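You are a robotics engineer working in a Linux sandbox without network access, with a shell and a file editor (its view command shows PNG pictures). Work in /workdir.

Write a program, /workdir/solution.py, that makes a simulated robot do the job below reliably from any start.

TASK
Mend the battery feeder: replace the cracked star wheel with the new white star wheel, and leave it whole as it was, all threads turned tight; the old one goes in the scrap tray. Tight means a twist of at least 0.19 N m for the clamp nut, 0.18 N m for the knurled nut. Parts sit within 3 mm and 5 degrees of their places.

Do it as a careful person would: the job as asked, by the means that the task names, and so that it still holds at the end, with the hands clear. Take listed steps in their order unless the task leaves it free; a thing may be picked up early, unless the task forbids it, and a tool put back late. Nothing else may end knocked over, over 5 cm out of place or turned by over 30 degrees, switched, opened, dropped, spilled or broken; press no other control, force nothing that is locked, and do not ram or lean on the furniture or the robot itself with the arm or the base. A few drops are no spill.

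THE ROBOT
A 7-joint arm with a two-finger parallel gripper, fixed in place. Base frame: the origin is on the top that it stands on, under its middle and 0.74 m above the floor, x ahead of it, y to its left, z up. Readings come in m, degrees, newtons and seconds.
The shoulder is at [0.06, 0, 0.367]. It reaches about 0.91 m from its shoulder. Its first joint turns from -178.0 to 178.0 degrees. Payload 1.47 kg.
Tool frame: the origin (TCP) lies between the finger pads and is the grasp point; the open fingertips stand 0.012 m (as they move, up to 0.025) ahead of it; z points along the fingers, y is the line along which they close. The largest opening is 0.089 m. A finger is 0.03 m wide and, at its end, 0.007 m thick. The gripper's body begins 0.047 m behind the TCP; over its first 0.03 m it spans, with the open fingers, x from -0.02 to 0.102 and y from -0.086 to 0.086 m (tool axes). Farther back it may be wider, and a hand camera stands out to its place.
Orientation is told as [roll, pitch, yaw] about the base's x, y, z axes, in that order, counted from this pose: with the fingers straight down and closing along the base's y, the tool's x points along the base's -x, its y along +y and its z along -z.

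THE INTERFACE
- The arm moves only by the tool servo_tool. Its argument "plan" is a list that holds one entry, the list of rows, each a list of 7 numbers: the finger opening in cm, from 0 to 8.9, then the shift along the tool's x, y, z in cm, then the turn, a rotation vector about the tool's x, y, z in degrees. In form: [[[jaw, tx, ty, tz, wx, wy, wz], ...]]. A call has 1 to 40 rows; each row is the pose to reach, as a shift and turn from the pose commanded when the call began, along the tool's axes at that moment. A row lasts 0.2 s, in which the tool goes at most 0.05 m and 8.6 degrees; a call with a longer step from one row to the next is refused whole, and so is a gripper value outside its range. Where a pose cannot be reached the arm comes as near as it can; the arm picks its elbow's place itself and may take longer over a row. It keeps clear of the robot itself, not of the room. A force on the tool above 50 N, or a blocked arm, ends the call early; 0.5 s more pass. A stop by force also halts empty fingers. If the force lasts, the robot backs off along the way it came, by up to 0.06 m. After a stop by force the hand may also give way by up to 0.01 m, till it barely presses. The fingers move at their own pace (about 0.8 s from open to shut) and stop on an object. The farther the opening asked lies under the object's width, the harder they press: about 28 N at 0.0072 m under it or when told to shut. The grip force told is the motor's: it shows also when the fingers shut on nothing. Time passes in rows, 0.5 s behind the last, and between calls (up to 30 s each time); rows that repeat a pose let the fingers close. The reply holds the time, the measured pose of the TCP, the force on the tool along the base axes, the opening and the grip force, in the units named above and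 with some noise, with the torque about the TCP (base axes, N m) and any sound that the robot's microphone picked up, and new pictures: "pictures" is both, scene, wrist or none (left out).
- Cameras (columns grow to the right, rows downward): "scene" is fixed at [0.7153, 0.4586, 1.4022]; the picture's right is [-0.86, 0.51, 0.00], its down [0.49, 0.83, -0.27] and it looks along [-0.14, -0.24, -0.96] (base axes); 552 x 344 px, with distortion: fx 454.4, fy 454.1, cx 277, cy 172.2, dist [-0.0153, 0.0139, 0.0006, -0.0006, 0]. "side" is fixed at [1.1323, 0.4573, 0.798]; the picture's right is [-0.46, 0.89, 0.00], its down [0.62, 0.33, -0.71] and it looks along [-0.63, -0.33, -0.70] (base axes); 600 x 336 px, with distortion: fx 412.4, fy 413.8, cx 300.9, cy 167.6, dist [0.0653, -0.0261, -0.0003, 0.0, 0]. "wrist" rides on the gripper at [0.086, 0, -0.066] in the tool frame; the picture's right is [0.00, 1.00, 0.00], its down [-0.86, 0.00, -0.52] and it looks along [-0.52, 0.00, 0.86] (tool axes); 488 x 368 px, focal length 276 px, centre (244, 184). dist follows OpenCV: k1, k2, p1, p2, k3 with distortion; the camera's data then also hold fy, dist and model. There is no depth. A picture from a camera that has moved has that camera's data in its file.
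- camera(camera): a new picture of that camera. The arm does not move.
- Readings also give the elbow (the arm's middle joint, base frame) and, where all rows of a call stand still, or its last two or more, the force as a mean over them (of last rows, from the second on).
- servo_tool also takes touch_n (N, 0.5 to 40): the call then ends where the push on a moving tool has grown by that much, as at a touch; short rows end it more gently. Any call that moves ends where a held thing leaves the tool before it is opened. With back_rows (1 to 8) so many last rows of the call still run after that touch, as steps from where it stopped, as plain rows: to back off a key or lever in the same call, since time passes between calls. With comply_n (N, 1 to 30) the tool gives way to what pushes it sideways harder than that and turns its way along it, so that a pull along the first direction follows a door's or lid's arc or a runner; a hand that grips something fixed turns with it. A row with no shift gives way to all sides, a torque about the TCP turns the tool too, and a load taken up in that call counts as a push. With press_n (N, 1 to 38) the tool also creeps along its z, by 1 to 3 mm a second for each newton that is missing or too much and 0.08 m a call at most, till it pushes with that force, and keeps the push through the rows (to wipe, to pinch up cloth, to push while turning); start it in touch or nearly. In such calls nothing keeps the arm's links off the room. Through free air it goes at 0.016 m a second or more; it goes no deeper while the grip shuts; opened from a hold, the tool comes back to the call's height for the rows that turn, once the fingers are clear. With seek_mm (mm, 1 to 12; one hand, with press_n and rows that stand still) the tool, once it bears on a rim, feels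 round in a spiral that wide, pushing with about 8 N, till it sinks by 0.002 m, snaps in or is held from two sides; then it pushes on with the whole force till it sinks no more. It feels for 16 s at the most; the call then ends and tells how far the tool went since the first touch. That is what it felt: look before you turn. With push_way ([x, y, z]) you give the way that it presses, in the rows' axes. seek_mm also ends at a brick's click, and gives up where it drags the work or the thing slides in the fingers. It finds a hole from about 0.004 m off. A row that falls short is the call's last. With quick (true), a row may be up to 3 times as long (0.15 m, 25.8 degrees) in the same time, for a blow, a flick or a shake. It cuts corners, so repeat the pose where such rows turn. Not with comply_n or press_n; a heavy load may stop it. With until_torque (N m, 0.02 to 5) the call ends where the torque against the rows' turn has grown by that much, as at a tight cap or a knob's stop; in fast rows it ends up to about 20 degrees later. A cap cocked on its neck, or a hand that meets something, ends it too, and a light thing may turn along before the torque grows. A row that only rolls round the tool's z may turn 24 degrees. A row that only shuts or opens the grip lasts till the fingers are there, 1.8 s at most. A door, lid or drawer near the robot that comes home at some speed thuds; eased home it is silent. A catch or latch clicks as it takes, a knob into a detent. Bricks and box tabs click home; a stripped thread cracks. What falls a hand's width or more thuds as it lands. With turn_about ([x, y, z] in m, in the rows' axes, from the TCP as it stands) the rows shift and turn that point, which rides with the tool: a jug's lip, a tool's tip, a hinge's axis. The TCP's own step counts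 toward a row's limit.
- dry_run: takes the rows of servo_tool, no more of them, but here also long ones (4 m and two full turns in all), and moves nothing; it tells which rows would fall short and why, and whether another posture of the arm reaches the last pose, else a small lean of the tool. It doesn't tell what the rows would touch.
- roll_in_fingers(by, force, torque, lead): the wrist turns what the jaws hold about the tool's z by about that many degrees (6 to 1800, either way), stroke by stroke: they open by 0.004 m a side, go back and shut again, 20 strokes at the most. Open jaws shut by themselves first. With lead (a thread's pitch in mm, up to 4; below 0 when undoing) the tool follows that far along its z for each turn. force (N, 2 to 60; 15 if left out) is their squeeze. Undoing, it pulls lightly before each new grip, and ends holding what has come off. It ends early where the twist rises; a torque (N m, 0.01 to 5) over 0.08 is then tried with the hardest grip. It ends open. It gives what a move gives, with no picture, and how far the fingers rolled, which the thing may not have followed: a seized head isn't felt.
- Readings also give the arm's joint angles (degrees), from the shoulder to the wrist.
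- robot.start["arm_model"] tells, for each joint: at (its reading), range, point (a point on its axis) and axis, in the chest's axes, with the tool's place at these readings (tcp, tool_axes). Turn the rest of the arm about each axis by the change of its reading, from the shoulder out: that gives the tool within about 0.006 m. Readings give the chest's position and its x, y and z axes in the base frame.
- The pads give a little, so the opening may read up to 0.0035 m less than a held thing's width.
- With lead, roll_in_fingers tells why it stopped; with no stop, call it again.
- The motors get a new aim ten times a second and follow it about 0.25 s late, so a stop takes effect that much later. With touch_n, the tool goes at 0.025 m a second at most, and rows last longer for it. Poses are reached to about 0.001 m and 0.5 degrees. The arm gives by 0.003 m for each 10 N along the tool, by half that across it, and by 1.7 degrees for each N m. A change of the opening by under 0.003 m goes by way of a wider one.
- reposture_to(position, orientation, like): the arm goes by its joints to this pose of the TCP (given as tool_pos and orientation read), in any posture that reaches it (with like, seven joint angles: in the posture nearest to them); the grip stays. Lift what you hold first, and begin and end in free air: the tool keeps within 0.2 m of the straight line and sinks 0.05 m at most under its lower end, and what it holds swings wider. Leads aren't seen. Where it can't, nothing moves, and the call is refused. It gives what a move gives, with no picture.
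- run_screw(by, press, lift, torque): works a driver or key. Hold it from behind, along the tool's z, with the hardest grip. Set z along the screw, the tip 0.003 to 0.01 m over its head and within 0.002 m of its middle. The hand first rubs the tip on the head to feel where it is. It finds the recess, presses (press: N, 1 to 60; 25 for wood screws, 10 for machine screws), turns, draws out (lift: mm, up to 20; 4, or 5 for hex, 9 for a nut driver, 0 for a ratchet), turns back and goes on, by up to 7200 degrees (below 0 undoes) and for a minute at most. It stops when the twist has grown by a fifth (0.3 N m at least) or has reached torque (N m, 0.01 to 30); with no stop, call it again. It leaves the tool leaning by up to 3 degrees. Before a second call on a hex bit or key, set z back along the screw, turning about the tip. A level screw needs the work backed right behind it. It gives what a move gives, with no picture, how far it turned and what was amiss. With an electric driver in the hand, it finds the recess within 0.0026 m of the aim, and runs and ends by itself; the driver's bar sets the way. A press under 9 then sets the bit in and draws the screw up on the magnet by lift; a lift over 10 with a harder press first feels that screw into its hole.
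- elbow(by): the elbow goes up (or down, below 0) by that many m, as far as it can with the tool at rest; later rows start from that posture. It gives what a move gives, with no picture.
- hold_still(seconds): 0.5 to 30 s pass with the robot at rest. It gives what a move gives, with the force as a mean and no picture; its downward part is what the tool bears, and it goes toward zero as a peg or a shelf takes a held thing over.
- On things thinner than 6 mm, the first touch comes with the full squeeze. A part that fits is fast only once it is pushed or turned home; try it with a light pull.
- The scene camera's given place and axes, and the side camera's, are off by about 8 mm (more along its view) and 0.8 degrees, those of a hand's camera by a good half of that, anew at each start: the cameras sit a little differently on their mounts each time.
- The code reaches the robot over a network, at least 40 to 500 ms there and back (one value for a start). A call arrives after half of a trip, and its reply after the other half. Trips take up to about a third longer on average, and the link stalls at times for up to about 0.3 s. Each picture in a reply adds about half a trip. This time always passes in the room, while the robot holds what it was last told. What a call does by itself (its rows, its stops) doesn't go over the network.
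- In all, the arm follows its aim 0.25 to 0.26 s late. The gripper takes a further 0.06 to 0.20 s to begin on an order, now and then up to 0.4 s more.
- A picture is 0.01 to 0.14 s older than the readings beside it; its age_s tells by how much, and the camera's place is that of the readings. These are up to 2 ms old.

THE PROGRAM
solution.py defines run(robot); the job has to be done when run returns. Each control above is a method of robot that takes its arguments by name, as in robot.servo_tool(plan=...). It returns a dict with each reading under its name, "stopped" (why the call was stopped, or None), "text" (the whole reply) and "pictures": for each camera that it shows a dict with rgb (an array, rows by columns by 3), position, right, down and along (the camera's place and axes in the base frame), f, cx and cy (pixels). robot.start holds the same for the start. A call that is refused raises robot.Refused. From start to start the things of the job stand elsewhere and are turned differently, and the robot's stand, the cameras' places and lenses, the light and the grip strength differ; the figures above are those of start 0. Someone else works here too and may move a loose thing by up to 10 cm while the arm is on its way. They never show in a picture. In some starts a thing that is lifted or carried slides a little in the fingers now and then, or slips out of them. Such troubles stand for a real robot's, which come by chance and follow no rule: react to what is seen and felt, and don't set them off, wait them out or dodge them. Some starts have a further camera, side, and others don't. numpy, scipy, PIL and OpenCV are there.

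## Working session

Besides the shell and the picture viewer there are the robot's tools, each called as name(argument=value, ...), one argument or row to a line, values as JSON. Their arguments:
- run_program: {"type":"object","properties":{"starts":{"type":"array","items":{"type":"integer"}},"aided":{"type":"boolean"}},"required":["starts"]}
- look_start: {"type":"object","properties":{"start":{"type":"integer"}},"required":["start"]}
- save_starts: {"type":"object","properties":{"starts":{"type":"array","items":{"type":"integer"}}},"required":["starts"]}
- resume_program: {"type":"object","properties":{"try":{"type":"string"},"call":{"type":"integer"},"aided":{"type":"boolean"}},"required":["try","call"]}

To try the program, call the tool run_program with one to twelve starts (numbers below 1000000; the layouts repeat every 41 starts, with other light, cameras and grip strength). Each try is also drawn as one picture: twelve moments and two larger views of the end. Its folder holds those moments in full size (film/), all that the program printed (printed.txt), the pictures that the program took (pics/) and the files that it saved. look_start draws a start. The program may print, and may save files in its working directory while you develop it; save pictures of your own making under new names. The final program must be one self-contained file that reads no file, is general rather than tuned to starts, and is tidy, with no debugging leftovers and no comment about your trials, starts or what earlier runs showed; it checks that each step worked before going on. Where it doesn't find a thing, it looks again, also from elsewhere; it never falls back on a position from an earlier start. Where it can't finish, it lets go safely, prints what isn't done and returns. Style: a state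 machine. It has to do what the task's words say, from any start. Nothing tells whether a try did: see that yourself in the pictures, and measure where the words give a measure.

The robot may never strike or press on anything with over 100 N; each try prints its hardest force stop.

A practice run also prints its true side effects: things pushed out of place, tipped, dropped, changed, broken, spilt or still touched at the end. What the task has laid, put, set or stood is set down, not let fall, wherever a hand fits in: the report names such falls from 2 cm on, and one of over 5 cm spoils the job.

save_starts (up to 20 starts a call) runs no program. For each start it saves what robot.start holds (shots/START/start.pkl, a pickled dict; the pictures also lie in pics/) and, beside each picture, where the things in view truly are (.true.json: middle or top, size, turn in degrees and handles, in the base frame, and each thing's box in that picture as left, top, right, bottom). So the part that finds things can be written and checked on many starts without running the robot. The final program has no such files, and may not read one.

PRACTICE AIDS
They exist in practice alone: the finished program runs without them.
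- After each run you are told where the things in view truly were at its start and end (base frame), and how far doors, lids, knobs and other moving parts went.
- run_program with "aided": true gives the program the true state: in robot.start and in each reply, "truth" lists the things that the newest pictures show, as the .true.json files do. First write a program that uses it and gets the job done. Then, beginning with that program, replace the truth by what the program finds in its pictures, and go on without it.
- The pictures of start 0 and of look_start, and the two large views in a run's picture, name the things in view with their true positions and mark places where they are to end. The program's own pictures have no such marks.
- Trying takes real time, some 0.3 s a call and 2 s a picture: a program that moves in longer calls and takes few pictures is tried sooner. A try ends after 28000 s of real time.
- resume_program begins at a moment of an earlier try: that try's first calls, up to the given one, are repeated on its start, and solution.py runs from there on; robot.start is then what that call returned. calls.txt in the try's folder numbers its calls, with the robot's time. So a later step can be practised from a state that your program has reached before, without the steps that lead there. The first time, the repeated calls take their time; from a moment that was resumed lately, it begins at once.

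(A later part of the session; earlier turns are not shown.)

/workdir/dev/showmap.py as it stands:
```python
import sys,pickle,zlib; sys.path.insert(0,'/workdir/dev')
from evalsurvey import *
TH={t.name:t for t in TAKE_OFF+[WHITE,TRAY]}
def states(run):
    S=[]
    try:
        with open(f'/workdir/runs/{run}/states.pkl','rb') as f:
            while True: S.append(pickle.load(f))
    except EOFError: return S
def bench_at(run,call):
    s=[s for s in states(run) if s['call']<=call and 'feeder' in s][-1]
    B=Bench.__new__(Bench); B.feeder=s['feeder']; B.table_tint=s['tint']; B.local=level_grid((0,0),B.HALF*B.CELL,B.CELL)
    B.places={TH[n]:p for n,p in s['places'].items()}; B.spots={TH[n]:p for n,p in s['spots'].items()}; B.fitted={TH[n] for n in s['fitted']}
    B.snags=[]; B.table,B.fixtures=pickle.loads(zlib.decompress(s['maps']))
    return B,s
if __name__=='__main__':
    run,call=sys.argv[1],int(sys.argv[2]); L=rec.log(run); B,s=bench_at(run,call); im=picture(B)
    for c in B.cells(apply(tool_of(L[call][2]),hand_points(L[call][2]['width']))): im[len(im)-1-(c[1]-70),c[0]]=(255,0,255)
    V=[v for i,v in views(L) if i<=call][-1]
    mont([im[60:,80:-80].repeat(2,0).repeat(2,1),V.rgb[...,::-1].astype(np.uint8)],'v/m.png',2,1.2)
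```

```bash
cd /workdir && sed -n 401,800p dev/src/f_job.py
```

```text
            if place is None:
                continue
            if bench.at_seat(part, place) and not part.pitch:
                bench.fitted.add(part)
                place = bench.feeder @ part.seat
            elif bench.on_table(place):
                place = upright(*place[:2, 3], 0, yaw_of(place))
            bench.places[part] = place
            if part is CRACKED:
                self.scrapped &= bench.in_tray(place)
            return
        self.attempts[part] += self.MOST_ATTEMPTS // 2
        raise Trouble(f"the {part.name} is not to be seen")

    # ------------------------------------------------------------ states

    def survey(self):
        """Find the feeder, calibrate the hand camera on it and map the table."""
        arm = self.arm
        rough = self.rough_feeder()
        high = self.circle(rough[:2, 3], 0.33, 0.07)
        sightings = [trace for trace in (sight_feeder(view, rough, 0.06) for view in high) if trace]
        if len(sightings) < 2:
            raise Trouble("the hand camera does not make the feeder out")
        arm.mount, feeder, _ = calibrate(sightings, rough)
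        self.go(hand_at(*feeder[:2, 3], 0.33, wrist_angle(arm.tool)))
        views = high + self.circle(feeder[:2, 3], 0.2, 0.0)
        for view in views:
            view.set_mount(arm.mount)
        sightings = [trace for trace in (sight_feeder(view, feeder, 0) for view in views) if trace]
        arm.mount, feeder, miss = calibrate(sightings, feeder)
        if len(sightings) < 6 or miss > 0.7:
            raise Trouble("the views of the feeder do not agree")
        for view in views:
            view.set_mount(arm.mount)
        bench = Bench(feeder, high)
        for thing in (TRAY, WHITE):
            seen = (bench.spot(view, thing, feeder[:2, 3], 0.45) for view in high)
            place = next((place for place in seen if place is not None), None)
            if place is None:
                self.lost.add(thing)
            else:
                bench.note(thing, place)
        bench.map_fixtures()
        for part in (BLUE, BAR, DISC, KNOB, SPACER, RIGHT_NUT, LEFT_NUT):
            bench.choose_spot(part)
        self.bench = bench
        return State.CHOOSE

    def choose(self):
        """Pick the next step from where the parts are.

        A part that has gone astray comes first; if that fails, it is put off till the feeder is stripped.
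        """
        bench = self.bench
        if CRACKED not in bench.fitted:
            self.put_off.clear()
        if self.lost - self.put_off:
            return State.SEARCH
        loose = [part for part in PUT_ON + [CRACKED] * (not self.scrapped) if part not in bench.fitted | self.put_off]
        astray = [part for part in loose if not bench.on_table(bench.places[part])]
        if astray:
            self.part = astray[0]
        elif CRACKED in bench.fitted:
            self.part = next(part for part in TAKE_OFF if part in bench.fitted)
        elif loose:
            self.part = CRACKED if CRACKED in loose else loose[0]
        else:
            return State.INSPECT
        if self.part is CRACKED:
            self.find_tray()
            self.target = "tray"
        else:
            self.target = "table" if astray or CRACKED in bench.fitted else "seat"
        if self.part.pitch and bench.on_stud(self.part, bench.places[self.part]):
            return State.UNSCREW
        return State.RETRIEVE if astray else State.PICK_UP

    def search(self):
        thing = next(iter(self.lost - self.put_off))
        if thing is TRAY:
            self.find_tray()
        else:
            self.part = thing
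            self.find(thing)
        self.lost.remove(thing)
        return State.CHOOSE

    def unscrew(self):
        """Turn a nut off its stud, stroke by stroke, till a light pull lifts it."""
        part, arm, bench = self.part, self.arm, self.bench
        rise = max(0.0, bench.places[part][2, 3] - part.seat[2, 3])
        z = (part.seat @ part.grip(0))[2, 3] + rise
        self.travel(hand_at(*(bench.feeder @ part.seat)[:2, 3], z + 0.05, self.STROKE), part.opening)
        view = arm.look()
        if part in bench.fitted and bench.seated(view, part) is None:
            bench.fitted.remove(part)
            raise Trouble(f"the {part.name} does not show on its seat")
        place = shifted(bench.feeder_in(view) @ part.seat, rise * UP)
        self.reach_down(hand_at(*place[:2, 3], z, self.STROKE))
        in_hand = inverse(arm.tool) @ place
        in_hand[:2, 3] = 0.0
        swing = 2 * self.STROKE
        lead = part.pitch * swing / 360
        for stroke in range(1, 15):
            arm.jaw = 0.0
            arm.roll(-swing, -lead, wait=1)
            bench.fitted.discard(part)
            self.check()
            if abs(arm.width - part.span) > 4 * MM:
                raise Trouble(f"the fingers did not get the {part.name}")
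            if rise + stroke * MM > 4.5 * MM and not self.resists_pull():
                self.in_hand = in_hand
                del bench.places[part]
                self.rise(0.012, 0.006)
                return State.PUT_DOWN
            self.swing_open(self.STROKE, z + np.clip(7 * MM - rise, 0, 0.9 * lead * stroke))
        raise Trouble(f"the {part.name} does not come off")

    def swing_open(self, wrist, z):
        """Open the fingers round a nut and turn the last joint to this angle, ending at height z."""
        arm = self.arm
        arm.jaw = self.part.span + 10 * MM
        arm.roll(wrist - arm.joints[6], arm.tool[2, 3] - z, wait=1)
        self.check()

    def resists_pull(self, slack=0.0):
        """Pull lightly on the gripped nut; if its thread holds it, go back."""
        arm, pull = self.arm, 4.4 * MM
        arm.send([(0, 0, -pull - slack, 0, 0, 0)] * 4)
        holds = arm.reading.get("mean force", arm.reading["contact_force"])[2] < -3
        if holds:
            arm.send([(0, 0, pull, 0, 0, 0)])
        return holds

    def pick_up(self):
        """Look at the part from right above it, grip it and lift it clear."""
        part, arm, bench = self.part, self.arm, self.bench
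        for _ in range(4):
            grip, before = self.plan_grip(), bench.places[part]
            self.travel(shifted(before @ grip, 0.06 * UP), part.opening)
            view = arm.look()
            if part in bench.fitted:
                place = bench.seated(view, part)
            else:
                place = bench.spot(view, part, before[:2, 3], 0.13, before[2, 3])
            if place is None:
                bench.fitted.discard(part)
                raise Trouble(f"the {part.name} is not where it was")
            if part in bench.fitted:
                place = upright(*place[:2, 3], part.seat[2, 3], yaw_of(place))
            bench.note(part, place)
            place = bench.places[part]
            if part.pitch or not part.period:
                grip = upright(0, 0, 0, yaw_of(before) - yaw_of(place)) @ grip
            if gap(place, before) < 8 * MM and abs(wrap(hand_yaw(place @ grip) - hand_yaw(arm.tool))) < 8:
                break
        else:
            raise Trouble(f"the {part.name} does not stay put")
        if part not in bench.fitted:
            bench.spots[part] = place
        self.take(place, place @ grip)
        return State.FIT if self.target == "seat" else State.PUT_DOWN

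    def retrieve(self):
        """Pick up a part that has fallen on something or has toppled."""
        part, place = self.part, self.bench.places[self.part]
        toppled = part.small and lean_of(place) > 35
        tool = self.plan_turn() if toppled else place @ self.plan_grip()
        self.travel(shifted(tool, 0.05 * UP), part.opening)
        self.take(place, tool)
        return State.LAY_DOWN if toppled else State.PUT_DOWN

    def lay_down(self):
        """Lay down a small part that is held aslant, as near to upright as the hand can tilt."""
        tool, _ = self.best_laying(self.layings(), self.in_hand)
        if tool is None:
            raise Trouble(f"the hand has no room to lay the {self.part.name} down")
        self.travel(shifted(tool, 0.025 * UP))
        self.feel_down(self.foot() - 0.045, 3.5)
        self.let_go()
        self.lost.add(self.part)
        self.rise(0.04, 0.008)
        return State.SEARCH

    def put_down(self):
        """Set the held part down, in the tray or at its spot on the table."""
        part, arm, bench = self.part, self.arm, self.bench
        place, effort = self.easiest(self.destinations(self.target), self.in_hand, bench.maps())
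        if not np.isfinite(effort):
            if part.small and lean_of(self.in_hand) < 160:
                return State.LAY_DOWN
            self.target = "table"
            bench.choose_spot(part)
            raise Trouble(f"the hand has no room to set the {part.name} down")
        self.travel(shifted(place @ inverse(self.in_hand), 0.045 * UP))
        yaw = hand_yaw(arm.tool)
        measured = self.look_at_held() is not None
        place = place @ upright(0, 0, 0, yaw - hand_yaw(place @ inverse(self.in_hand)))
        self.go(shifted(place @ inverse(self.in_hand), 0.038 * UP))
        self.feel_down(place[2, 3] - 6 * MM, 3.5)
        if not measured:
            self.feel_down(place[2, 3] - 6 * MM, 7)
        elif self.foot() > place[2, 3] + 5 * MM:
            self.rise(0.03, 0.01)
            bench.block(place, part.radius)
            self.target = "table"
            bench.choose_spot(part)
            raise Trouble(f"something is in the way of the {part.name}")
        self.let_go()
        bench.spots.pop(part, None)
        bench.places[part] = upright(*bench.places[part][:2, 3], place[2, 3], yaw_of(bench.places[part]))
        self.scrapped |= self.target == "tray"
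        self.rise(0.06, 0.02)
        seen = bench.spot(arm.look(), part, place[:2, 3], 0.03, place[2, 3])
        if seen is None:
            raise Trouble(f"the {part.name} is not where it was set down")
        bench.note(part, seen)
        return State.CHOOSE

    def fit(self):
        """Line the held part up over its stud and lower it."""
        part, arm, bench = self.part, self.arm, self.bench
        places = self.destinations("seat")
        seat, effort = self.easiest(places, self.in_hand, bench.maps(), -self.STROKE if part.pitch else None)
        lift = (part.stud_top - seat[2, 3]) * UP
        self.travel(shifted(seat @ inverse(self.in_hand), lift + 0.012 * UP))
        view = self.look_at_held()
        if view is None or not self.fit_to_use():
            self.target = "table"
            return State.PUT_DOWN
        seat = bench.feeder_in(view, [(part.shape, view.tool @ self.in_hand)]) @ inverse(bench.feeder) @ seat
        if part.pitch or not part.period:
            seat = seat @ upright(0, 0, 0, hand_yaw(arm.tool) - hand_yaw(seat @ inverse(self.in_hand)))
        home = seat @ inverse(self.in_hand)
        self.go(shifted(home, lift + 7 * MM * UP), 0.004)
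        self.settle(shifted(home, lift + 3 * MM * UP))
        self.stud = seat[:2, 3]
        if part.pitch:
            self.feel_down(seat[2, 3], 4)
            return State.START_THREAD
        self.feel_down(seat[2, 3] - 4 * MM, 9)
        for _ in range(2):
            if self.foot() < seat[2, 3] + 1.5 * MM:
                break
            arm.rest(3, press_n=8, seek_mm=3, push_way=(-arm.tool[2, :3]).tolist())
            self.feel_down(seat[2, 3] - 4 * MM, 9)
        if self.foot() > seat[2, 3] + 1.5 * MM:
            raise Trouble(f"the {part.name} does not go on")
        self.let_go()
        return self.confirm_seated()

    def fit_to_use(self):
        """Whether the held part lies well enough in the fingers to be fitted as it is."""
        lean = 180 - lean_of(self.in_hand)
        if self.part.pitch:
            return lean < 2.5 and np.linalg.norm(self.in_hand[:2, 3]) < 2.5 * MM
        return True

    def confirm_seated(self):
        part, bench = self.part, self.bench
        bench.places[part] = bench.feeder @ part.seat
        self.rise(0.06, 0.02)
        place = bench.seated(self.arm.look(), part)
        if place is None:
            place = self.examine(part, apply(bench.places[part], part.middle))
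        if place is None or not bench.at_seat(part, place):
            raise Trouble(f"the {part.name} does not show on its seat")
        bench.fitted.add(part)
        bench.spots.pop(part, None)
        return State.CHOOSE

    def start_thread(self):
        """Give the nut its first turn under a light push, and try the thread by a pull."""
        part, arm = self.part, self.arm
        swing, press = 2 * self.STROKE, 2 * MM
        arm.send([(0, 0, press, 0, 0, 0)])
        arm.roll(swing, part.pitch * swing / 360, rate=8.2, until_torque=0.12,
                 turn_about=self.in_hand[:3, 3].tolist())
        self.check()
        if not self.resists_pull(press):
            raise Trouble(f"the {part.name} has not caught its thread")
        self.let_go()
        self.settle(hand(*self.stud, arm.tool[2, 3], hand_yaw(arm.tool)))
        return State.RUN_DOWN

    def run_down(self):
        """Turn the nut on, stroke by stroke, till the twist rises."""
        part, arm = self.part, self.arm
        swing = 2 * self.STROKE
        lead = part.pitch * swing / 360
        z, lowest = arm.tool[2, 3], (part.seat @ part.grip(0))[2, 3]
        for _ in range(12):
            self.swing_open(-self.STROKE, max(z, lowest))
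            arm.jaw = 0.0
            arm.roll(swing, lead, wait=1, until_torque=0.1)
            if abs(arm.width - part.span) > 4 * MM:
                raise Trouble(f"the fingers did not get the {part.name}")
            if arm.stopped:
                return State.TIGHTEN
            z -= 0.9 * lead
        raise Trouble(f"the {part.name} does not come down to its seat")

    def tighten(self):
        """Turn on in small steps till the twist is high enough at two of them running."""
        part, arm = self.part, self.arm
        for enough in self.TIGHT:
            self.swing_open(-30, (part.seat @ part.grip(0))[2, 3] + 0.5 * MM)
            idle = arm.twist
            arm.set_jaw(0.0)
            idle = (idle + arm.twist) / 3
            twists = [0.0]
            while arm.joints[6] < 60:
                arm.roll(6 if twists[-1] < 0.07 else 3)
                self.check()
                twists.append(arm.twist - idle)
                if np.mean(twists[-2:]) > enough or twists[-1] > enough + 0.12:
                    arm.set_jaw(part.opening)
                    return self.confirm_seated()
            if np.mean(twists[-5:]) < 0.06 and max(twists) < 0.15:
                self.note_trouble(f"the {part.name} is not down yet")
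                return State.RUN_DOWN
        raise Trouble(f"the {part.name} does not come tight")

    def inspect(self):
        """Make sure that the cracked wheel is still in the tray, and leave the hand clear."""
        bench = self.bench
        self.part = CRACKED
        self.find_tray()
        if bench.spot(self.arm.look(), CRACKED, bench.places[TRAY][:2, 3], 0.04, TRAY_FLOOR) is None:
            self.find(CRACKED)
        if not self.scrapped:
            raise Trouble("the cracked star wheel is not in the tray")
        self.rise(max(0.0, 0.3 - self.arm.tool[2, 3]))
        print("The feeder is mended and the cracked star wheel is in the scrap tray.")
        return State.DONE

    def recover(self):
        """Get the hand clear and go on from what it holds."""
        arm, part, bench = self.arm, self.part, self.bench
        if bench is None:
            return State.SURVEY
        if self.in_hand is not None and self.holding():
            with suppress(Trouble):
                self.lift_clear()
                self.target = "table"
                return State.PUT_DOWN
        if self.in_hand is not None:
            self.let_go()
        elif part is not None:
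            arm.set_jaw(part.opening)
        if part is not None and part not in bench.fitted:
            self.lost.add(part)
        if arm.tool[2, 3] < 0.22:
            self.rise(0.05, 0.01)
        return State.CHOOSE

    def give_up(self):
        """Set down whatever is held, clear the hand and tell what is left to do."""
        arm, bench = self.arm, self.bench
        if self.in_hand is not None and self.holding():
            self.target = "table"
            with suppress(Trouble, self.robot.Refused):
                self.put_down()
        with suppress(Trouble, self.robot.Refused):
            if self.in_hand is not None:
                if self.holding():
                    self.feel_down(-6 * MM, 4)
                self.let_go()
            self.ease(0.06 * UP)
            self.rise(max(0.0, 0.25 - arm.tool[2, 3]))
        left = [] if self.scrapped else ["the cracked star wheel is not in the scrap tray"]
        left += [f"the {part.name} is not in place" for part in PUT_ON if bench and part not in bench.fitted]
        print(f"Not done: {'; '.join(left) or 'the last check'}.")
        return State.DONE


def run(robot):
    Job(robot).run()
```

```bash
cd /workdir && cat dev/tr.sh && cat dev/src/z_debug.py | head -70 && for s in 2 9 14 15 10 11 12 13; do echo "== $s"; grep -a -n "DROPPED\|Trouble\|TRUTH" runs/028_start$s/trace.txt | cut -c1-170 | head -24; done
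```

```text
# tr.sh RUN from to : condensed trace
awk -v a=$2 -v b=$3 '{n=substr($1,2)+0; if (n>=a && n<=b) print}' runs/$1/trace.txt | grep -v '  held\|  feeder_in\|  feel_down\|resists_pull\|None feeder frame\|PRINT dropped\|has left the\|RECOVER\|  sound\|  seated' | sed 's/ [0-9]*s\]/]/; s/knurled //; s/star wheel//; s/ near \[[^]]*\]//; s/\.[0-9]\([],]\)/\1/g' | cut -c1-150


# ---- development recorder
import pickle as _pickle, traceback as _tb, builtins as _b
_T = open('trace.txt', 'w')
_N = [0, 0.0]; _S = ['']; _TW = []
def _t(*a):
    _b.print(f'[{_N[0]} {_N[1]:.0f}s]', *a, file=_T); _T.flush()
def print(*a):
    _t('PRINT', *a)
    if 'dropped' not in a[0] and ('left the fingers' not in a[0] or 'DROP_MOST' not in globals()): _b.print(f'[{_N[0]}]', a[0][:110])
def _fmt(P):
    return None if P is None else f"{np.round(P[:3,3]*1000,1).tolist()} y{yaw_of(P):.1f} l{lean_of(P):.1f}"
class _Recorder:
    def __init__(s, robot):
        s._r = robot; s.start = robot.start; s.Refused = robot.Refused; s._f = open('log.pkl', 'wb'); s._put('start', {}, robot.start)
    def _put(s, name, kw, r):
        r = dict(r); _N[1] = r.get('time', _N[1])
        r['pictures'] = {k: {**p, 'rgb': cv2.imencode('.png', np.asarray(p['rgb']))[1]} for k, p in (r.get('pictures') or {}).items()}
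        _pickle.dump((name, kw, r), s._f); s._f.flush()
        if _S[0] == 'tighten': _TW.append(r['wrist_torque'][2])
        if 'sound' in r.get('text', '') or 'thud' in r.get('text', ''): _t('  sound:', [l for l in r['text'].split('\n') if 'sound' in l or 'thud' in l])
        if r.get('stopped') and 'changed by as much' not in r['stopped']: _t('  stop:', r['stopped'][:60], r['tool_pos'], r['contact_force'], r['wrist_torque'][2])
    def __getattr__(s, name):
        f = getattr(s._r, name)
        def call(**kw):
            r = f(**kw); _N[0] += 1; s._put(name, kw, r); return r
        return call
def _wrap(cls, name, show):
    f = getattr(cls, name)
    def g(self, *a, **k):
        r = f(self, *a, **k); _t('  ' + name, show(self, a, r)); return r
    setattr(cls, name, g)
_last = [0]
_fit = fit
def fit(*a, **k):
    r = _fit(*a, **k); _last[0] = max(_last[0], r[1]); return r
def _sup():
    s = _last[0]; _last[0] = 0; return f'sup {s:.2f}'
_wrap(Bench, 'spot', lambda s, a, r: f"{a[1].name} {_fmt(r)} {_sup()}")
_wrap(Bench, 'locate', lambda s, a, r: f"{a[1].name} near {np.round(a[2]*1000).tolist()} {_fmt(r)} feeder frame {_fmt(None if r is None else inverse(s.feeder) @ r)} {_sup()}")
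_wrap(Job, 'plan_turn', lambda s, a, r: _fmt(r))
_wrap(Bench, 'seated', lambda s, a, r: f"{a[1].name} {_fmt(None if r is None else inverse(s.feeder @ a[1].seat) @ r)} {_sup()}")
_wrap(Bench, 'held', lambda s, a, r: f"{a[1].name} {_fmt(None if r is None else inverse(a[2]) @ r)} in hand {_fmt(r)} {_sup()}")
_wrap(Bench, 'feeder_in', lambda s, a, r: f"{_fmt(inverse(s.feeder) @ r)} {_sup()}")
_wrap(Job, 'feel_down', lambda s, a, r: f"foot {s.foot()*1000:.1f} aim {a[0]*1000:.1f} F {s.arm.reading['contact_force']}")
_wrap(Job, 'resists_pull', lambda s, a, r: f"{r}")
def _state(name):
    f = getattr(Job, name)
    def g(self):
        if _TW: _t('  twists', _TW, 'grip', self.arm.reading['finger_force']); _TW.clear()
        _S[0] = name
        if name != 'choose': _t(name.upper(), self.part.name if self.part else '', getattr(self, 'target', ''))
        try: _snapshot(self, name)
        except Exception as e: _t('snapshot failed', e)
        return f(self)
    setattr(Job, name, g)
for _s in State:
    if _s is not State.DONE: _state(_s.name.lower())
_run = run
def run(robot):
    try: _run(_Recorder(robot))
    except Exception:
        _t(_tb.format_exc()); raise

_THINGS = {t.name: t for t in TAKE_OFF + [WHITE, TRAY]}
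def _snapshot(job, name):
    import zlib
    nm = lambda t: None if t is None else t.name
    b = job.bench
== 2
71:[244 492s] DROPPED white star wheel at [307.2, 102.9, 96.0] y-137.7 l179.7
72:[244 492s] PRINT Trouble: the white star wheel has left the fingers.
76:[254 508s]   TRUTH [([0.244, 0.177, 0.011], 0)]
88:[289 574s] DROPPED spacer at [83.4, 130.9, 134.0] y135.1 l179.8
89:[289 574s] PRINT Trouble: the spacer has left the fingers.
93:[299 590s]   TRUTH [([0.468, 0.151, 0.008], 0)]
104:[334 649s] DROPPED blue star wheel at [166.9, -35.8, 192.6] y161.6 l179.4
105:[334 649s] PRINT Trouble: the blue star wheel has left the fingers.
109:[345 666s]   TRUTH [([0.366, 0.32, 0.018], 7)]
112:[354 690s] PRINT Trouble: the blue star wheel has left the fingers.
116:[364 706s]   TRUTH [([0.368, 0.319, 0.018], 7)]
131:[411 793s] DROPPED clamp disc at [1.7, 136.3, 55.7] y-105.0 l180.0
132:[411 793s] PRINT Trouble: the clamp disc has left the fingers.
136:[419 807s]   TRUTH [([0.548, 0.143, 0.005], 0)]
148:[453 861s] DROPPED clamp nut at [-78.2, 129.7, 159.0] y173.2 l179.8
149:[453 861s] PRINT Trouble: the clamp nut has left the fingers.
153:[463 877s]   TRUTH [([0.591, 0.147, 0.018], 90)]
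160:[484 930s]   TRUTH [([0.243, 0.395, 0.018], 90)]
167:[507 988s]   TRUTH [([0.26, 0.343, 0.011], 0)]
184:[560 1109s] DROPPED guard bar at [2.1, -142.8, 96.4] y-180.0 l171.9
185:[560 1109s] PRINT Trouble: the guard bar has left the fingers.
189:[570 1126s]   TRUTH [([0.548, 0.387, 0.005], 180)]
191:[570 1126s] PRINT Trouble: the hand has no room to grip the guard bar.
195:[578 1154s]   TRUTH [([0.548, 0.387, 0.005], 180)]
== 9
70:[243 518s] DROPPED white star wheel at [239.1, 44.6, 60.9] y-120.5 l179.8
71:[243 518s] PRINT Trouble: the white star wheel has left the fingers.
75:[251 533s]   TRUTH [([0.052, 0.385, 0.011], 0)]
87:[287 604s] DROPPED spacer at [236.0, -114.1, 50.6] y-135.0 l179.9
88:[287 604s] PRINT Trouble: the spacer has left the fingers.
92:[295 618s]   TRUTH [([-0.057, 0.501, 0.008], 0)]
104:[329 679s] DROPPED blue star wheel at [-69.0, 139.0, 188.4] y135.2 l179.7
105:[329 679s] PRINT Trouble: the blue star wheel has left the fingers.
109:[339 696s]   TRUTH [([0.345, 0.538, 0.011], 0)]
120:[373 766s] DROPPED clamp disc at [5.8, 36.7, 142.2] y142.2 l179.8
121:[373 766s] PRINT Trouble: the clamp disc has left the fingers.
125:[383 782s]   TRUTH [([0.224, 0.542, 0.069], 2)]
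140:[430 865s] DROPPED clamp nut at [109.7, 127.4, 55.1] y-119.9 l179.7
141:[430 865s] PRINT Trouble: the clamp nut has left the fingers.
145:[438 879s]   TRUTH [([0.203, 0.419, 0.011], 0)]
163:[496 1022s] DROPPED guard bar at [2.5, -54.8, 179.7] y179.9 l172.0
164:[496 1022s] PRINT Trouble: the guard bar has left the fingers.
168:[506 1039s]   TRUTH [([0.072, 0.707, 0.005], 0)]
182:[541 1116s] DROPPED left knurled nut at [75.3, 191.4, 192.7] y167.5 l179.9
183:[541 1116s] PRINT Trouble: the left knurled nut has left the fingers.
187:[554 1136s]   TRUTH [([0.225, 0.492, 0.015], 148)]
194:[576 1181s]   TRUTH [([-0.096, 0.44, 0.01], 180)]
198:[587 1211s] PRINT Trouble: it found no way there; nothing moved.
205:[600 1238s]   TRUTH [([-0.103, 0.442, 0.012], 55)]
== 14
70:[246 549s] DROPPED white star wheel at [226.7, -74.0, 59.4] y-134.0 l179.6
71:[246 549s] PRINT Trouble: the white star wheel has left the fingers.
75:[254 565s]   TRUTH [([0.323, 0.354, 0.011], 0)]
85:[285 634s] DROPPED spacer at [299.2, 21.6, 47.1] y-179.7 l179.6
86:[285 634s] PRINT Trouble: the spacer has left the fingers.
90:[293 650s]   TRUTH [([0.252, 0.261, 0.008], 0)]
101:[327 717s] DROPPED blue star wheel at [80.6, 36.7, 207.8] y-119.8 l179.6
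102:[327 717s] PRINT Trouble: the blue star wheel has left the fingers.
106:[338 736s]   TRUTH [([0.494, 0.163, 0.021], 180)]
108:[345 758s] PRINT Trouble: the fingers did not get the blue star wheel.
112:[353 773s]   TRUTH [([0.494, 0.163, 0.021], 180)]
114:[360 795s] PRINT Trouble: the fingers did not get the blue star wheel.
118:[368 810s]   TRUTH [([0.494, 0.163, 0.021], 180)]
120:[375 832s] PRINT Trouble: the fingers did not get the blue star wheel.
124:[383 848s]   TRUTH [([0.494, 0.163, 0.021], 180)]
126:[390 870s] PRINT Trouble: the fingers did not get the blue star wheel.
130:[398 885s]   TRUTH [([0.494, 0.163, 0.021], 180)]
132:[405 908s] PRINT Trouble: the fingers did not get the blue star wheel.
136:[413 924s]   TRUTH [([0.494, 0.163, 0.021], 180)]
138:[419 945s] PRINT Trouble: the fingers did not get the blue star wheel.
142:[427 960s]   TRUTH [([0.494, 0.163, 0.021], 180)]
144:[434 982s] PRINT Trouble: the fingers did not get the blue star wheel.
== 15
72:[246 508s] DROPPED white star wheel at [268.3, 59.6, 157.6] y-110.8 l179.7
73:[246 508s] PRINT Trouble: the white star wheel has left the fingers.
77:[256 525s]   TRUTH [([0.28, 0.12, 0.011], 0)]
88:[290 594s] DROPPED spacer at [83.6, 129.1, 95.2] y-119.9 l179.5
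89:[290 594s] PRINT Trouble: the spacer has left the fingers.
93:[300 610s]   TRUTH [([0.422, 0.052, 0.008], 0)]
105:[333 668s] DROPPED blue star wheel at [216.5, -112.1, 195.8] y-179.9 l179.8
106:[333 668s] PRINT Trouble: the blue star wheel has left the fingers.
110:[343 684s]   TRUTH [([0.333, 0.295, 0.011], 0)]
120:[374 745s] DROPPED clamp disc at [0.9, 138.0, 51.3] y120.1 l179.6
121:[374 745s] PRINT Trouble: the clamp disc has left the fingers.
125:[382 759s]   TRUTH [([0.548, 0.043, 0.005], 0)]
136:[417 821s] DROPPED clamp nut at [-31.5, 73.7, 147.6] y-88.1 l179.8
137:[417 821s] PRINT Trouble: the clamp nut has left the fingers.
141:[430 842s]   TRUTH [([0.648, -0.011, 0.011], 180)]
148:[454 906s]   TRUTH [([0.583, 0.025, 0.011], 0)]
165:[511 1045s] DROPPED guard bar at [-5.5, -10.6, 179.9] y-179.9 l172.2
166:[511 1045s] PRINT Trouble: the guard bar has left the fingers.
170:[519 1059s]   TRUTH [([0.551, 0.302, 0.013], 172)]
173:[528 1088s] PRINT Trouble: the guard bar has left the fingers.
177:[536 1102s]   TRUTH [([0.551, 0.303, 0.012], 172)]
195:[591 1206s] DROPPED left knurled nut at [-93.9, 61.6, 181.6] y-65.7 l179.9
196:[591 1206s] PRINT Trouble: the left knurled nut has left the fingers.
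203:[632 1289s]   TRUTH [([0.644, 0.144, 0.027], 90)]
== 10
13:[51 143s] DROPPED right knurled nut at [102.2, -0.3, 184.8] y-9.8 l179.9
14:[51 143s] PRINT Trouble: the right knurled nut has left the fingers.
18:[59 158s]   TRUTH [([0.398, 0.13, 0.14], 0)]
34:[113 306s] DROPPED left knurled nut at [-101.6, 0.8, 183.8] y11.9 l179.9
35:[113 306s] PRINT Trouble: the left knurled nut has left the fingers.
39:[121 321s]   TRUTH [([0.602, 0.13, 0.14], 0)]
51:[152 393s] DROPPED guard bar at [13.3, -83.0, 179.3] y179.6 l172.3
52:[152 393s] PRINT Trouble: the guard bar has left the fingers.
56:[162 414s]   TRUTH [([0.481, 0.275, 0.005], 0)]
69:[210 555s] DROPPED clamp disc at [0.1, 0.5, 130.0] y164.9 l179.8
70:[210 555s] PRINT Trouble: the clamp disc has left the fingers.
73:[246 639s] PRINT Trouble: the clamp disc is not to be seen.
77:[257 658s] PRINT Trouble: the fingers did not get the blue star wheel.
81:[265 672s] PRINT Trouble: the fingers did not get the blue star wheel.
85:[275 689s] PRINT Trouble: the fingers did not get the blue star wheel.
89:[285 705s] PRINT Trouble: the fingers did not get the blue star wheel.
93:[295 722s] PRINT Trouble: the fingers did not get the blue star wheel.
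97:[305 738s] PRINT Trouble: the fingers did not get the blue star wheel.
101:[315 754s] PRINT Trouble: the fingers did not get the blue star wheel.
105:[325 771s] PRINT Trouble: the fingers did not get the blue star wheel.
109:[335 788s] PRINT Trouble: the fingers did not get the blue star wheel.
== 11
14:[51 131s] DROPPED right knurled nut at [166.0, -36.3, 182.3] y-97.9 l179.1
15:[51 131s] PRINT Trouble: the right knurled nut has left the fingers.
19:[64 152s]   TRUTH [([0.232, 0.258, 0.01], 0)]
29:[100 252s] DROPPED left knurled nut at [-104.8, 61.5, 181.8] y-6.4 l179.4
30:[100 252s] PRINT Trouble: the left knurled nut has left the fingers.
36:[129 307s]   TRUTH [([0.485, 0.136, 0.01], 180)]
43:[151 352s]   TRUTH [([0.515, 0.077, 0.01], 180)]
47:[164 380s] PRINT Trouble: it found no way there; nothing moved.
53:[173 400s] PRINT Trouble: it found no way there; nothing moved.
59:[187 424s] DROPPED guard bar at [1.9, -150.1, 177.6] y179.9 l172.3
60:[187 424s] PRINT Trouble: the guard bar has left the fingers.
64:[197 442s]   TRUTH [([0.402, 0.369, 0.005], 0)]
73:[231 546s] DROPPED clamp nut at [-76.8, 127.7, 63.5] y-101.1 l179.4
74:[231 546s] PRINT Trouble: the clamp nut has left the fingers.
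78:[241 564s]   TRUTH [([0.482, 0.104, 0.011], 0)]
82:[254 603s] DROPPED clamp disc at [-1.6, -1.0, 146.3] y-74.5 l179.9
83:[254 603s] PRINT Trouble: the clamp disc has left the fingers.
86:[286 660s] PRINT Trouble: the clamp disc is not to be seen.
90:[297 679s] DROPPED blue star wheel at [0.1, 0.3, 128.0] y-120.0 l179.9
91:[297 679s] PRINT Trouble: the blue star wheel has left the fingers.
96:[344 790s] PRINT Trouble: the blue star wheel is not to be seen.
100:[348 796s] PRINT Trouble: the spacer is not where it was.
109:[416 934s]   TRUTH [([0.4, 0.23, 0.069], 0), ([0.4, 0.23, 0.085], 0)]
112:[427 957s] DROPPED spacer at [-0.5, -6.1, 158.3] y-121.1 l164.2
== 12
14:[53 128s] DROPPED right knurled nut at [175.8, -34.0, 182.1] y17.8 l179.5
15:[53 128s] PRINT Trouble: the right knurled nut has left the fingers.
19:[63 145s]   TRUTH [([0.44, 0.425, 0.01], 0)]
29:[102 250s] DROPPED left knurled nut at [-161.2, 83.2, 67.4] y175.4 l179.6
30:[102 250s] PRINT Trouble: the left knurled nut has left the fingers.
34:[119 278s]   TRUTH [([0.711, 0.092, 0.012], 55)]
36:[119 278s] PRINT Trouble: the hand has no room to grip the left knurled nut.
42:[135 309s] DROPPED guard bar at [-58.7, -119.5, 182.3] y179.9 l171.8
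43:[135 309s] PRINT Trouble: the guard bar has left the fingers.
47:[145 326s]   TRUTH [([0.605, 0.387, 0.005], 0)]
55:[176 424s] DROPPED clamp nut at [29.9, -57.6, 145.3] y6.0 l179.8
56:[176 424s] PRINT Trouble: the clamp nut has left the fingers.
60:[186 439s]   TRUTH [([0.523, 0.328, 0.077], 0)]
69:[214 499s] DROPPED clamp disc at [1.0, -0.4, 138.9] y-89.8 l180.0
70:[214 499s] PRINT Trouble: the clamp disc has left the fingers.
75:[236 539s]   TRUTH [([0.549, 0.28, 0.098], 24)]
84:[266 590s] DROPPED blue star wheel at [-1.2, 1.3, 206.2] y-165.3 l179.6
85:[266 590s] PRINT Trouble: the blue star wheel has left the fingers.
89:[312 686s] PRINT Trouble: the blue star wheel is not to be seen.
93:[316 693s] PRINT Trouble: the spacer is not where it was.
107:[438 933s]   TRUTH []
110:[442 946s] PRINT Trouble: the arm was stopped: stopped in row 4: the force on the tool changed by as much as was asked; the commanded pose now lies on the row's line,
115:[451 961s] PRINT Trouble: the cracked star wheel is not where it was.
120:[509 1073s] PRINT Trouble: the blue star wheel is not to be seen.
== 13
14:[53 124s] DROPPED right knurled nut at [121.7, -44.6, 180.0] y16.0 l179.6
15:[53 124s] PRINT Trouble: the right knurled nut has left the fingers.
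33:[196 426s] PRINT Trouble: the right knurled nut is not to be seen.
44:[232 522s] DROPPED left knurled nut at [-86.1, 95.5, 179.0] y-15.6 l178.9
45:[232 522s] PRINT Trouble: the left knurled nut has left the fingers.
51:[255 576s]   TRUTH [([0.444, 0.449, 0.012], 56)]
58:[277 622s]   TRUTH [([0.246, 0.316, 0.01], 0)]
62:[290 652s] DROPPED guard bar at [0.9, -0.3, 173.6] y-180.0 l172.5
63:[290 652s] PRINT Trouble: the guard bar has left the fingers.
67:[298 665s]   TRUTH [([0.19, 0.516, 0.12], 0)]
81:[348 803s] DROPPED clamp nut at [68.1, 24.2, 145.6] y-73.0 l177.4
82:[348 803s] PRINT Trouble: the clamp nut has left the fingers.
86:[359 820s]   TRUTH [([0.223, 0.311, 0.019], 143)]
93:[379 876s]   TRUTH [([-0.067, 0.457, 0.018], 90)]
97:[389 910s] PRINT Trouble: it found no way there; nothing moved.
101:[390 912s] PRINT Trouble: it found no way there; nothing moved.
107:[399 930s] PRINT Trouble: it found no way there; nothing moved.
112:[414 954s] DROPPED clamp disc at [-55.8, 61.2, 140.9] y-169.2 l179.3
113:[414 954s] PRINT Trouble: the clamp disc has left the fingers.
117:[429 975s]   TRUTH [([0.271, 0.517, 0.019], 180)]
119:[429 975s] PRINT Trouble: the hand has no room to grip the clamp disc.
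124:[442 1000s] DROPPED blue star wheel at [-0.6, 98.9, 150.7] y-125.8 l179.7
125:[442 1000s] PRINT Trouble: the blue star wheel has left the fingers.
129:[452 1015s]   TRUTH [([0.258, 0.449, 0.029], 17)]
```

```bash
cd /workdir && cat dev/slips.py && python3 dev/slips.py 2>&1 | tail -40; cat dev/locdata.py; cat dev/rec.py
```

```text
import sys,re,glob; sys.path.insert(0,'/workdir/dev')
from rec import *
for f in sorted(glob.glob('/workdir/runs/0*/trace.txt')):
    run=f.split('/')[-2]
    if int(run[:3])<int(sys.argv[1]): continue
    t=open(f).read()
    if 'DROPPED' in t: continue
    for m in re.finditer(r'\[(\d+) \d+s\] PRINT Trouble: the (.*) has left the fingers',t):
        i=int(m.group(1)); L=log(run)
        j=i
        while not (L[j][2]['width']>0.02 and L[j][2]['finger_force']>5): j-=1
        k=j
        while L[k][2]['width']>0.02 and L[k][2]['finger_force']>5: k-=1
        print(run,m.group(2),'call',i,L[j+1][0],'grip t',L[k+1][2]['time'],L[k+1][2]['tool_pos'],'-> t',L[j+1][2]['time'],L[j+1][2]['tool_pos'],str(L[j+1][2]['stopped'])[:70])
Traceback (most recent call last):
  File "/workdir/dev/slips.py", line 5, in <module>
    if int(run[:3])<int(sys.argv[1]): continue
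                        ~~~~~~~~^^^
IndexError: list index out of range
# every locate call of some runs, with the truth
import sys,re,os; sys.path.insert(0,'/workdir/dev')
from straydata import *
def calls(runs,most=40):
    out=[]
    for run in runs:
        L=rec.log(run); prev=0; n=0
        for l in open(f'/workdir/runs/{run}/trace.txt'):
            m=re.match(r'\[(\d+) \d+s\]   locate (.*) near (\[.*?\]) (.*)',l)
            if not m: continue
            N=int(m[1]); part=TH[m[2]]; c=np.array(eval(m[3]))/1000
            idx=[i for i in range(max(prev+1,N-14),N+1) if 'wrist' in L[i][2]['pictures'] and L[i][0]=='servo_tool'][-3:]; prev=N
            B,st=bench_at(run,N-1)
            def view(i):
                r=L[i][2]; v=View(r['pictures']['wrist'],tool_of(r),r['width']); v.set_mount(st['mount']); return v
            name={'spacer':'spacer ring'}.get(part.name, part.name if part in (CRACKED,DISC,KNOB,BAR) else ' '.join(part.name.split()[1:]))
            T=[t for i in idx for t in L[i][2].get('truth',[]) if t['name']==name and 'centre' in t and np.linalg.norm(np.array(t['centre'])-c)<0.045]
            same=[p for q,p in B.places.items() if q.shape is part.shape and q is not part]
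            T=[t for t in T if all(np.linalg.norm(apply(p,(0,0,0.01))-t['centre'])>0.012 for p in same)]
            out.append(dict(run=run,N=N,part=part,c=c,bench=B,views=[view(i) for i in idx],truth=T[0] if T else None,was=m[4][:40]))
            n+=1
            if n>=most: break
    return out
if __name__=='__main__':
    S=calls([sys.argv[1]]); ims=[]
    for s in S:
        if s['N'] in map(int,sys.argv[2:]):
            print(s['N'],s['truth'],s['was'])
            ims+=[crop(v,s['c'],0.06,260) for v in s['views']]
    mont(ims,'v/m.png',6,1.0)
import pickle,cv2,numpy as np,glob,sys,os
def log(run):
    out=[]
    with open(f'/workdir/runs/{run}/log.pkl','rb') as f:
        while True:
            try: n,kw,r=pickle.load(f)
            except EOFError: return out
            for p in r['pictures'].values(): p['rgb']=cv2.imdecode(p['rgb'],-1)
            out.append((n,kw,r))
def runs(prefix): return sorted((os.path.basename(d) for d in glob.glob(f'/workdir/runs/{prefix}_start*')),key=lambda s:int(s.split('start')[1]))
def source(g,files='abcdef'):
    src=''.join(open(f).read() for f in sorted(glob.glob(f'/workdir/dev/src/[{files}]_*.py')))
    open('/tmp/src_all.py','w').write(src)
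    exec(compile(src,'/tmp/src_all.py','exec'),g)
```

```bash
cd /workdir && python3 dev/slips.py 0 2>&1 | tail -20; cat dev/straydata.py; sh dev/tr.sh 028_start12 260 320; sh dev/tr.sh 028_start11 250 350;  sh dev/tr.sh 028_start10 200 260
```

```text
015_start35 guard bar call 373 servo_tool grip t 781.3 [0.0539, 0.578, 0.0263] -> t 785.0 [0.0538, 0.5779, 0.1794] stopped in row 5: the held thing left the tool; the commanded pose is 
017_start20 guard bar call 376 servo_tool grip t 702.7 [0.4467, 0.2713, 0.0265] -> t 706.0 [0.4467, 0.2721, 0.1804] stopped in row 5: the held thing left the tool; the commanded pose is 
017_start20 right knurled nut call 461 reposture_to grip t 855.9 [0.3304, 0.001, 0.0282] -> t 861.1 [0.3445, 0.0534, 0.185] the held thing left the tool; the commanded pose is now the measured o
018_start10 blue star wheel call 288 servo_tool grip t 649.8 [0.7142, 0.2361, 0.0346] -> t 651.5 [0.7142, 0.2362, 0.0545] None
018_start38 right knurled nut call 51 reposture_to grip t 120.5 [0.1181, 0.5159, 0.16] -> t 131.3 [-0.0334, 0.5417, 0.2091] the held thing left the tool; the commanded pose is now the measured o
018_start7 clamp disc call 317 servo_tool grip t 641.8 [0.6628, 0.0899, 0.0254] -> t 643.9 [0.6618, 0.0896, 0.0445] stopped in row 3: the held thing left the tool; the commanded pose is 
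024_start70 white star wheel call 237 servo_tool grip t 473.1 [0.0502, 0.355, 0.0343] -> t 475.4 [0.0494, 0.3551, 0.0588] stopped in row 7: the held thing left the tool; the commanded pose is 
024_start70 blue star wheel call 301 servo_tool grip t 575.9 [0.3307, 0.4805, 0.0341] -> t 579.8 [0.3312, 0.4813, 0.1522] stopped in row 4: the held thing left the tool; the commanded pose is 
import sys,pickle,glob,os; sys.path.insert(0,'/workdir/dev')
from showmap import *
def samples(prefixes=('021',)):
    out=[]
    for pre in prefixes:
      for run in rec.runs(pre):
        f=f'/workdir/runs/{run}/samples.pkl'
        if not os.path.exists(f): continue
        L=rec.log(run); fh=open(f,'rb')
        while True:
            try: s=pickle.load(fh)
            except EOFError: break
            B,st=bench_at(run,s['far'][0]); part=TH[s['part']]; B.places.pop(part,None)
            def view(i):
                r=L[i][2]; v=View(r['pictures']['wrist'],tool_of(r),r['width']); v.set_mount(st['mount']); return v
            s.update(run=run,bench=B,part=part,farv=[view(i) for i in s['far']],closev=[view(i) for i in s['close']])
            out.append(s)
    return out
def crop(v,c,half,size=150,im=None):
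    p=v.project(np.array(c,float)); h=half*v.focal[0]/np.linalg.norm(v.eye-c)
    k=size/(2*h); M=np.array([[k,0,size/2-k*p[0]],[0,k,size/2-k*p[1]]])
    return cv2.warpAffine((v.rgb[...,::-1] if im is None else im).astype(np.uint8),M,(size,size),flags=cv2.INTER_CUBIC)
if __name__=='__main__':
    S=samples(); ims=[]
    for s in S:
        if s['part'].radius>0.03: continue
        for v in s['closev'][:3:2]:
            ims.append(crop(v,s['truth']['centre'],0.036,120)); cv2.putText(ims[-1],f"{s['truth']['tilt']}",(2,12),0,.45,(0,255,0))
            m=v.rgb[...,::-1].copy(); m[s['bench'].coloured(s['part'],v.smooth)]=(0,255,0); m[s['bench'].coloured(DISC,v.smooth)]=(255,0,255)
            ims.append(crop(v,s['truth']['centre'],0.036,120,m))
    print(len(S),len(ims)); mont(ims,'v/m.png',12,1.0)
[263] PUT_DOWN blue  table
[266] DROPPED blue  at [-1, 1, 206] y-165.3 l179.6
[268] SEARCH blue  table
[312] PRINT Trouble: the blue  is not to be seen.
[313] PICK_UP spacer table
[316] PRINT Trouble: the spacer is not where it was.
[318] SEARCH spacer table
[251] PUT_DOWN clamp disc table
[254] DROPPED clamp disc at [-1, -1, 146] y-74.5 l179.9
[256] SEARCH clamp disc table
[286] PRINT Trouble: the clamp disc is not to be seen.
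[287] PICK_UP blue  table
[297] DROPPED blue  at [0, 0, 128] y-120.0 l179.9
[299] SEARCH blue  table
[344] PRINT Trouble: the blue  is not to be seen.
[345] PICK_UP spacer table
[348] PRINT Trouble: the spacer is not where it was.
[350] SEARCH spacer table
[210] DROPPED clamp disc at [0, 0, 130] y164.9 l179.8
[212] SEARCH clamp disc table
[246] PRINT Trouble: the clamp disc is not to be seen.
[247] PICK_UP blue  table
[257] PRINT Trouble: the fingers did not get the blue .
[259] PICK_UP blue  table
```

```bash
cd /workdir && python3 dev/locdata.py 028_start12 $(grep -a "locate blue" runs/028_start12/trace.txt | head -2 | sed 's/^\[\([0-9]*\) .*/\1/') && cp v/m.png v/m1.png && python3 dev/locdata.py 028_start11 $(grep -a "locate clamp disc\|locate blue" runs/028_start11/trace.txt | head -4 | sed 's/^\[\([0-9]*\) .*/\1/') && cp v/m.png v/m2.png
```

```text
278 None None feeder frame None sup 0.26
461 None None feeder frame None sup 0.25
307 None None feeder frame None sup 0.29
317 None None feeder frame None sup 0.18
587 None None feeder frame None sup 0.68
599 {'name': 'clamp disc', 'centre': [0.453, 0.23, 0.07], 'size': [0.042, 0.04, 0.01], 'yaw': 18.0, 'tilt': 178, 'foot_top_z': [0.063, 0.076]} None feeder frame None sup 0.57
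```

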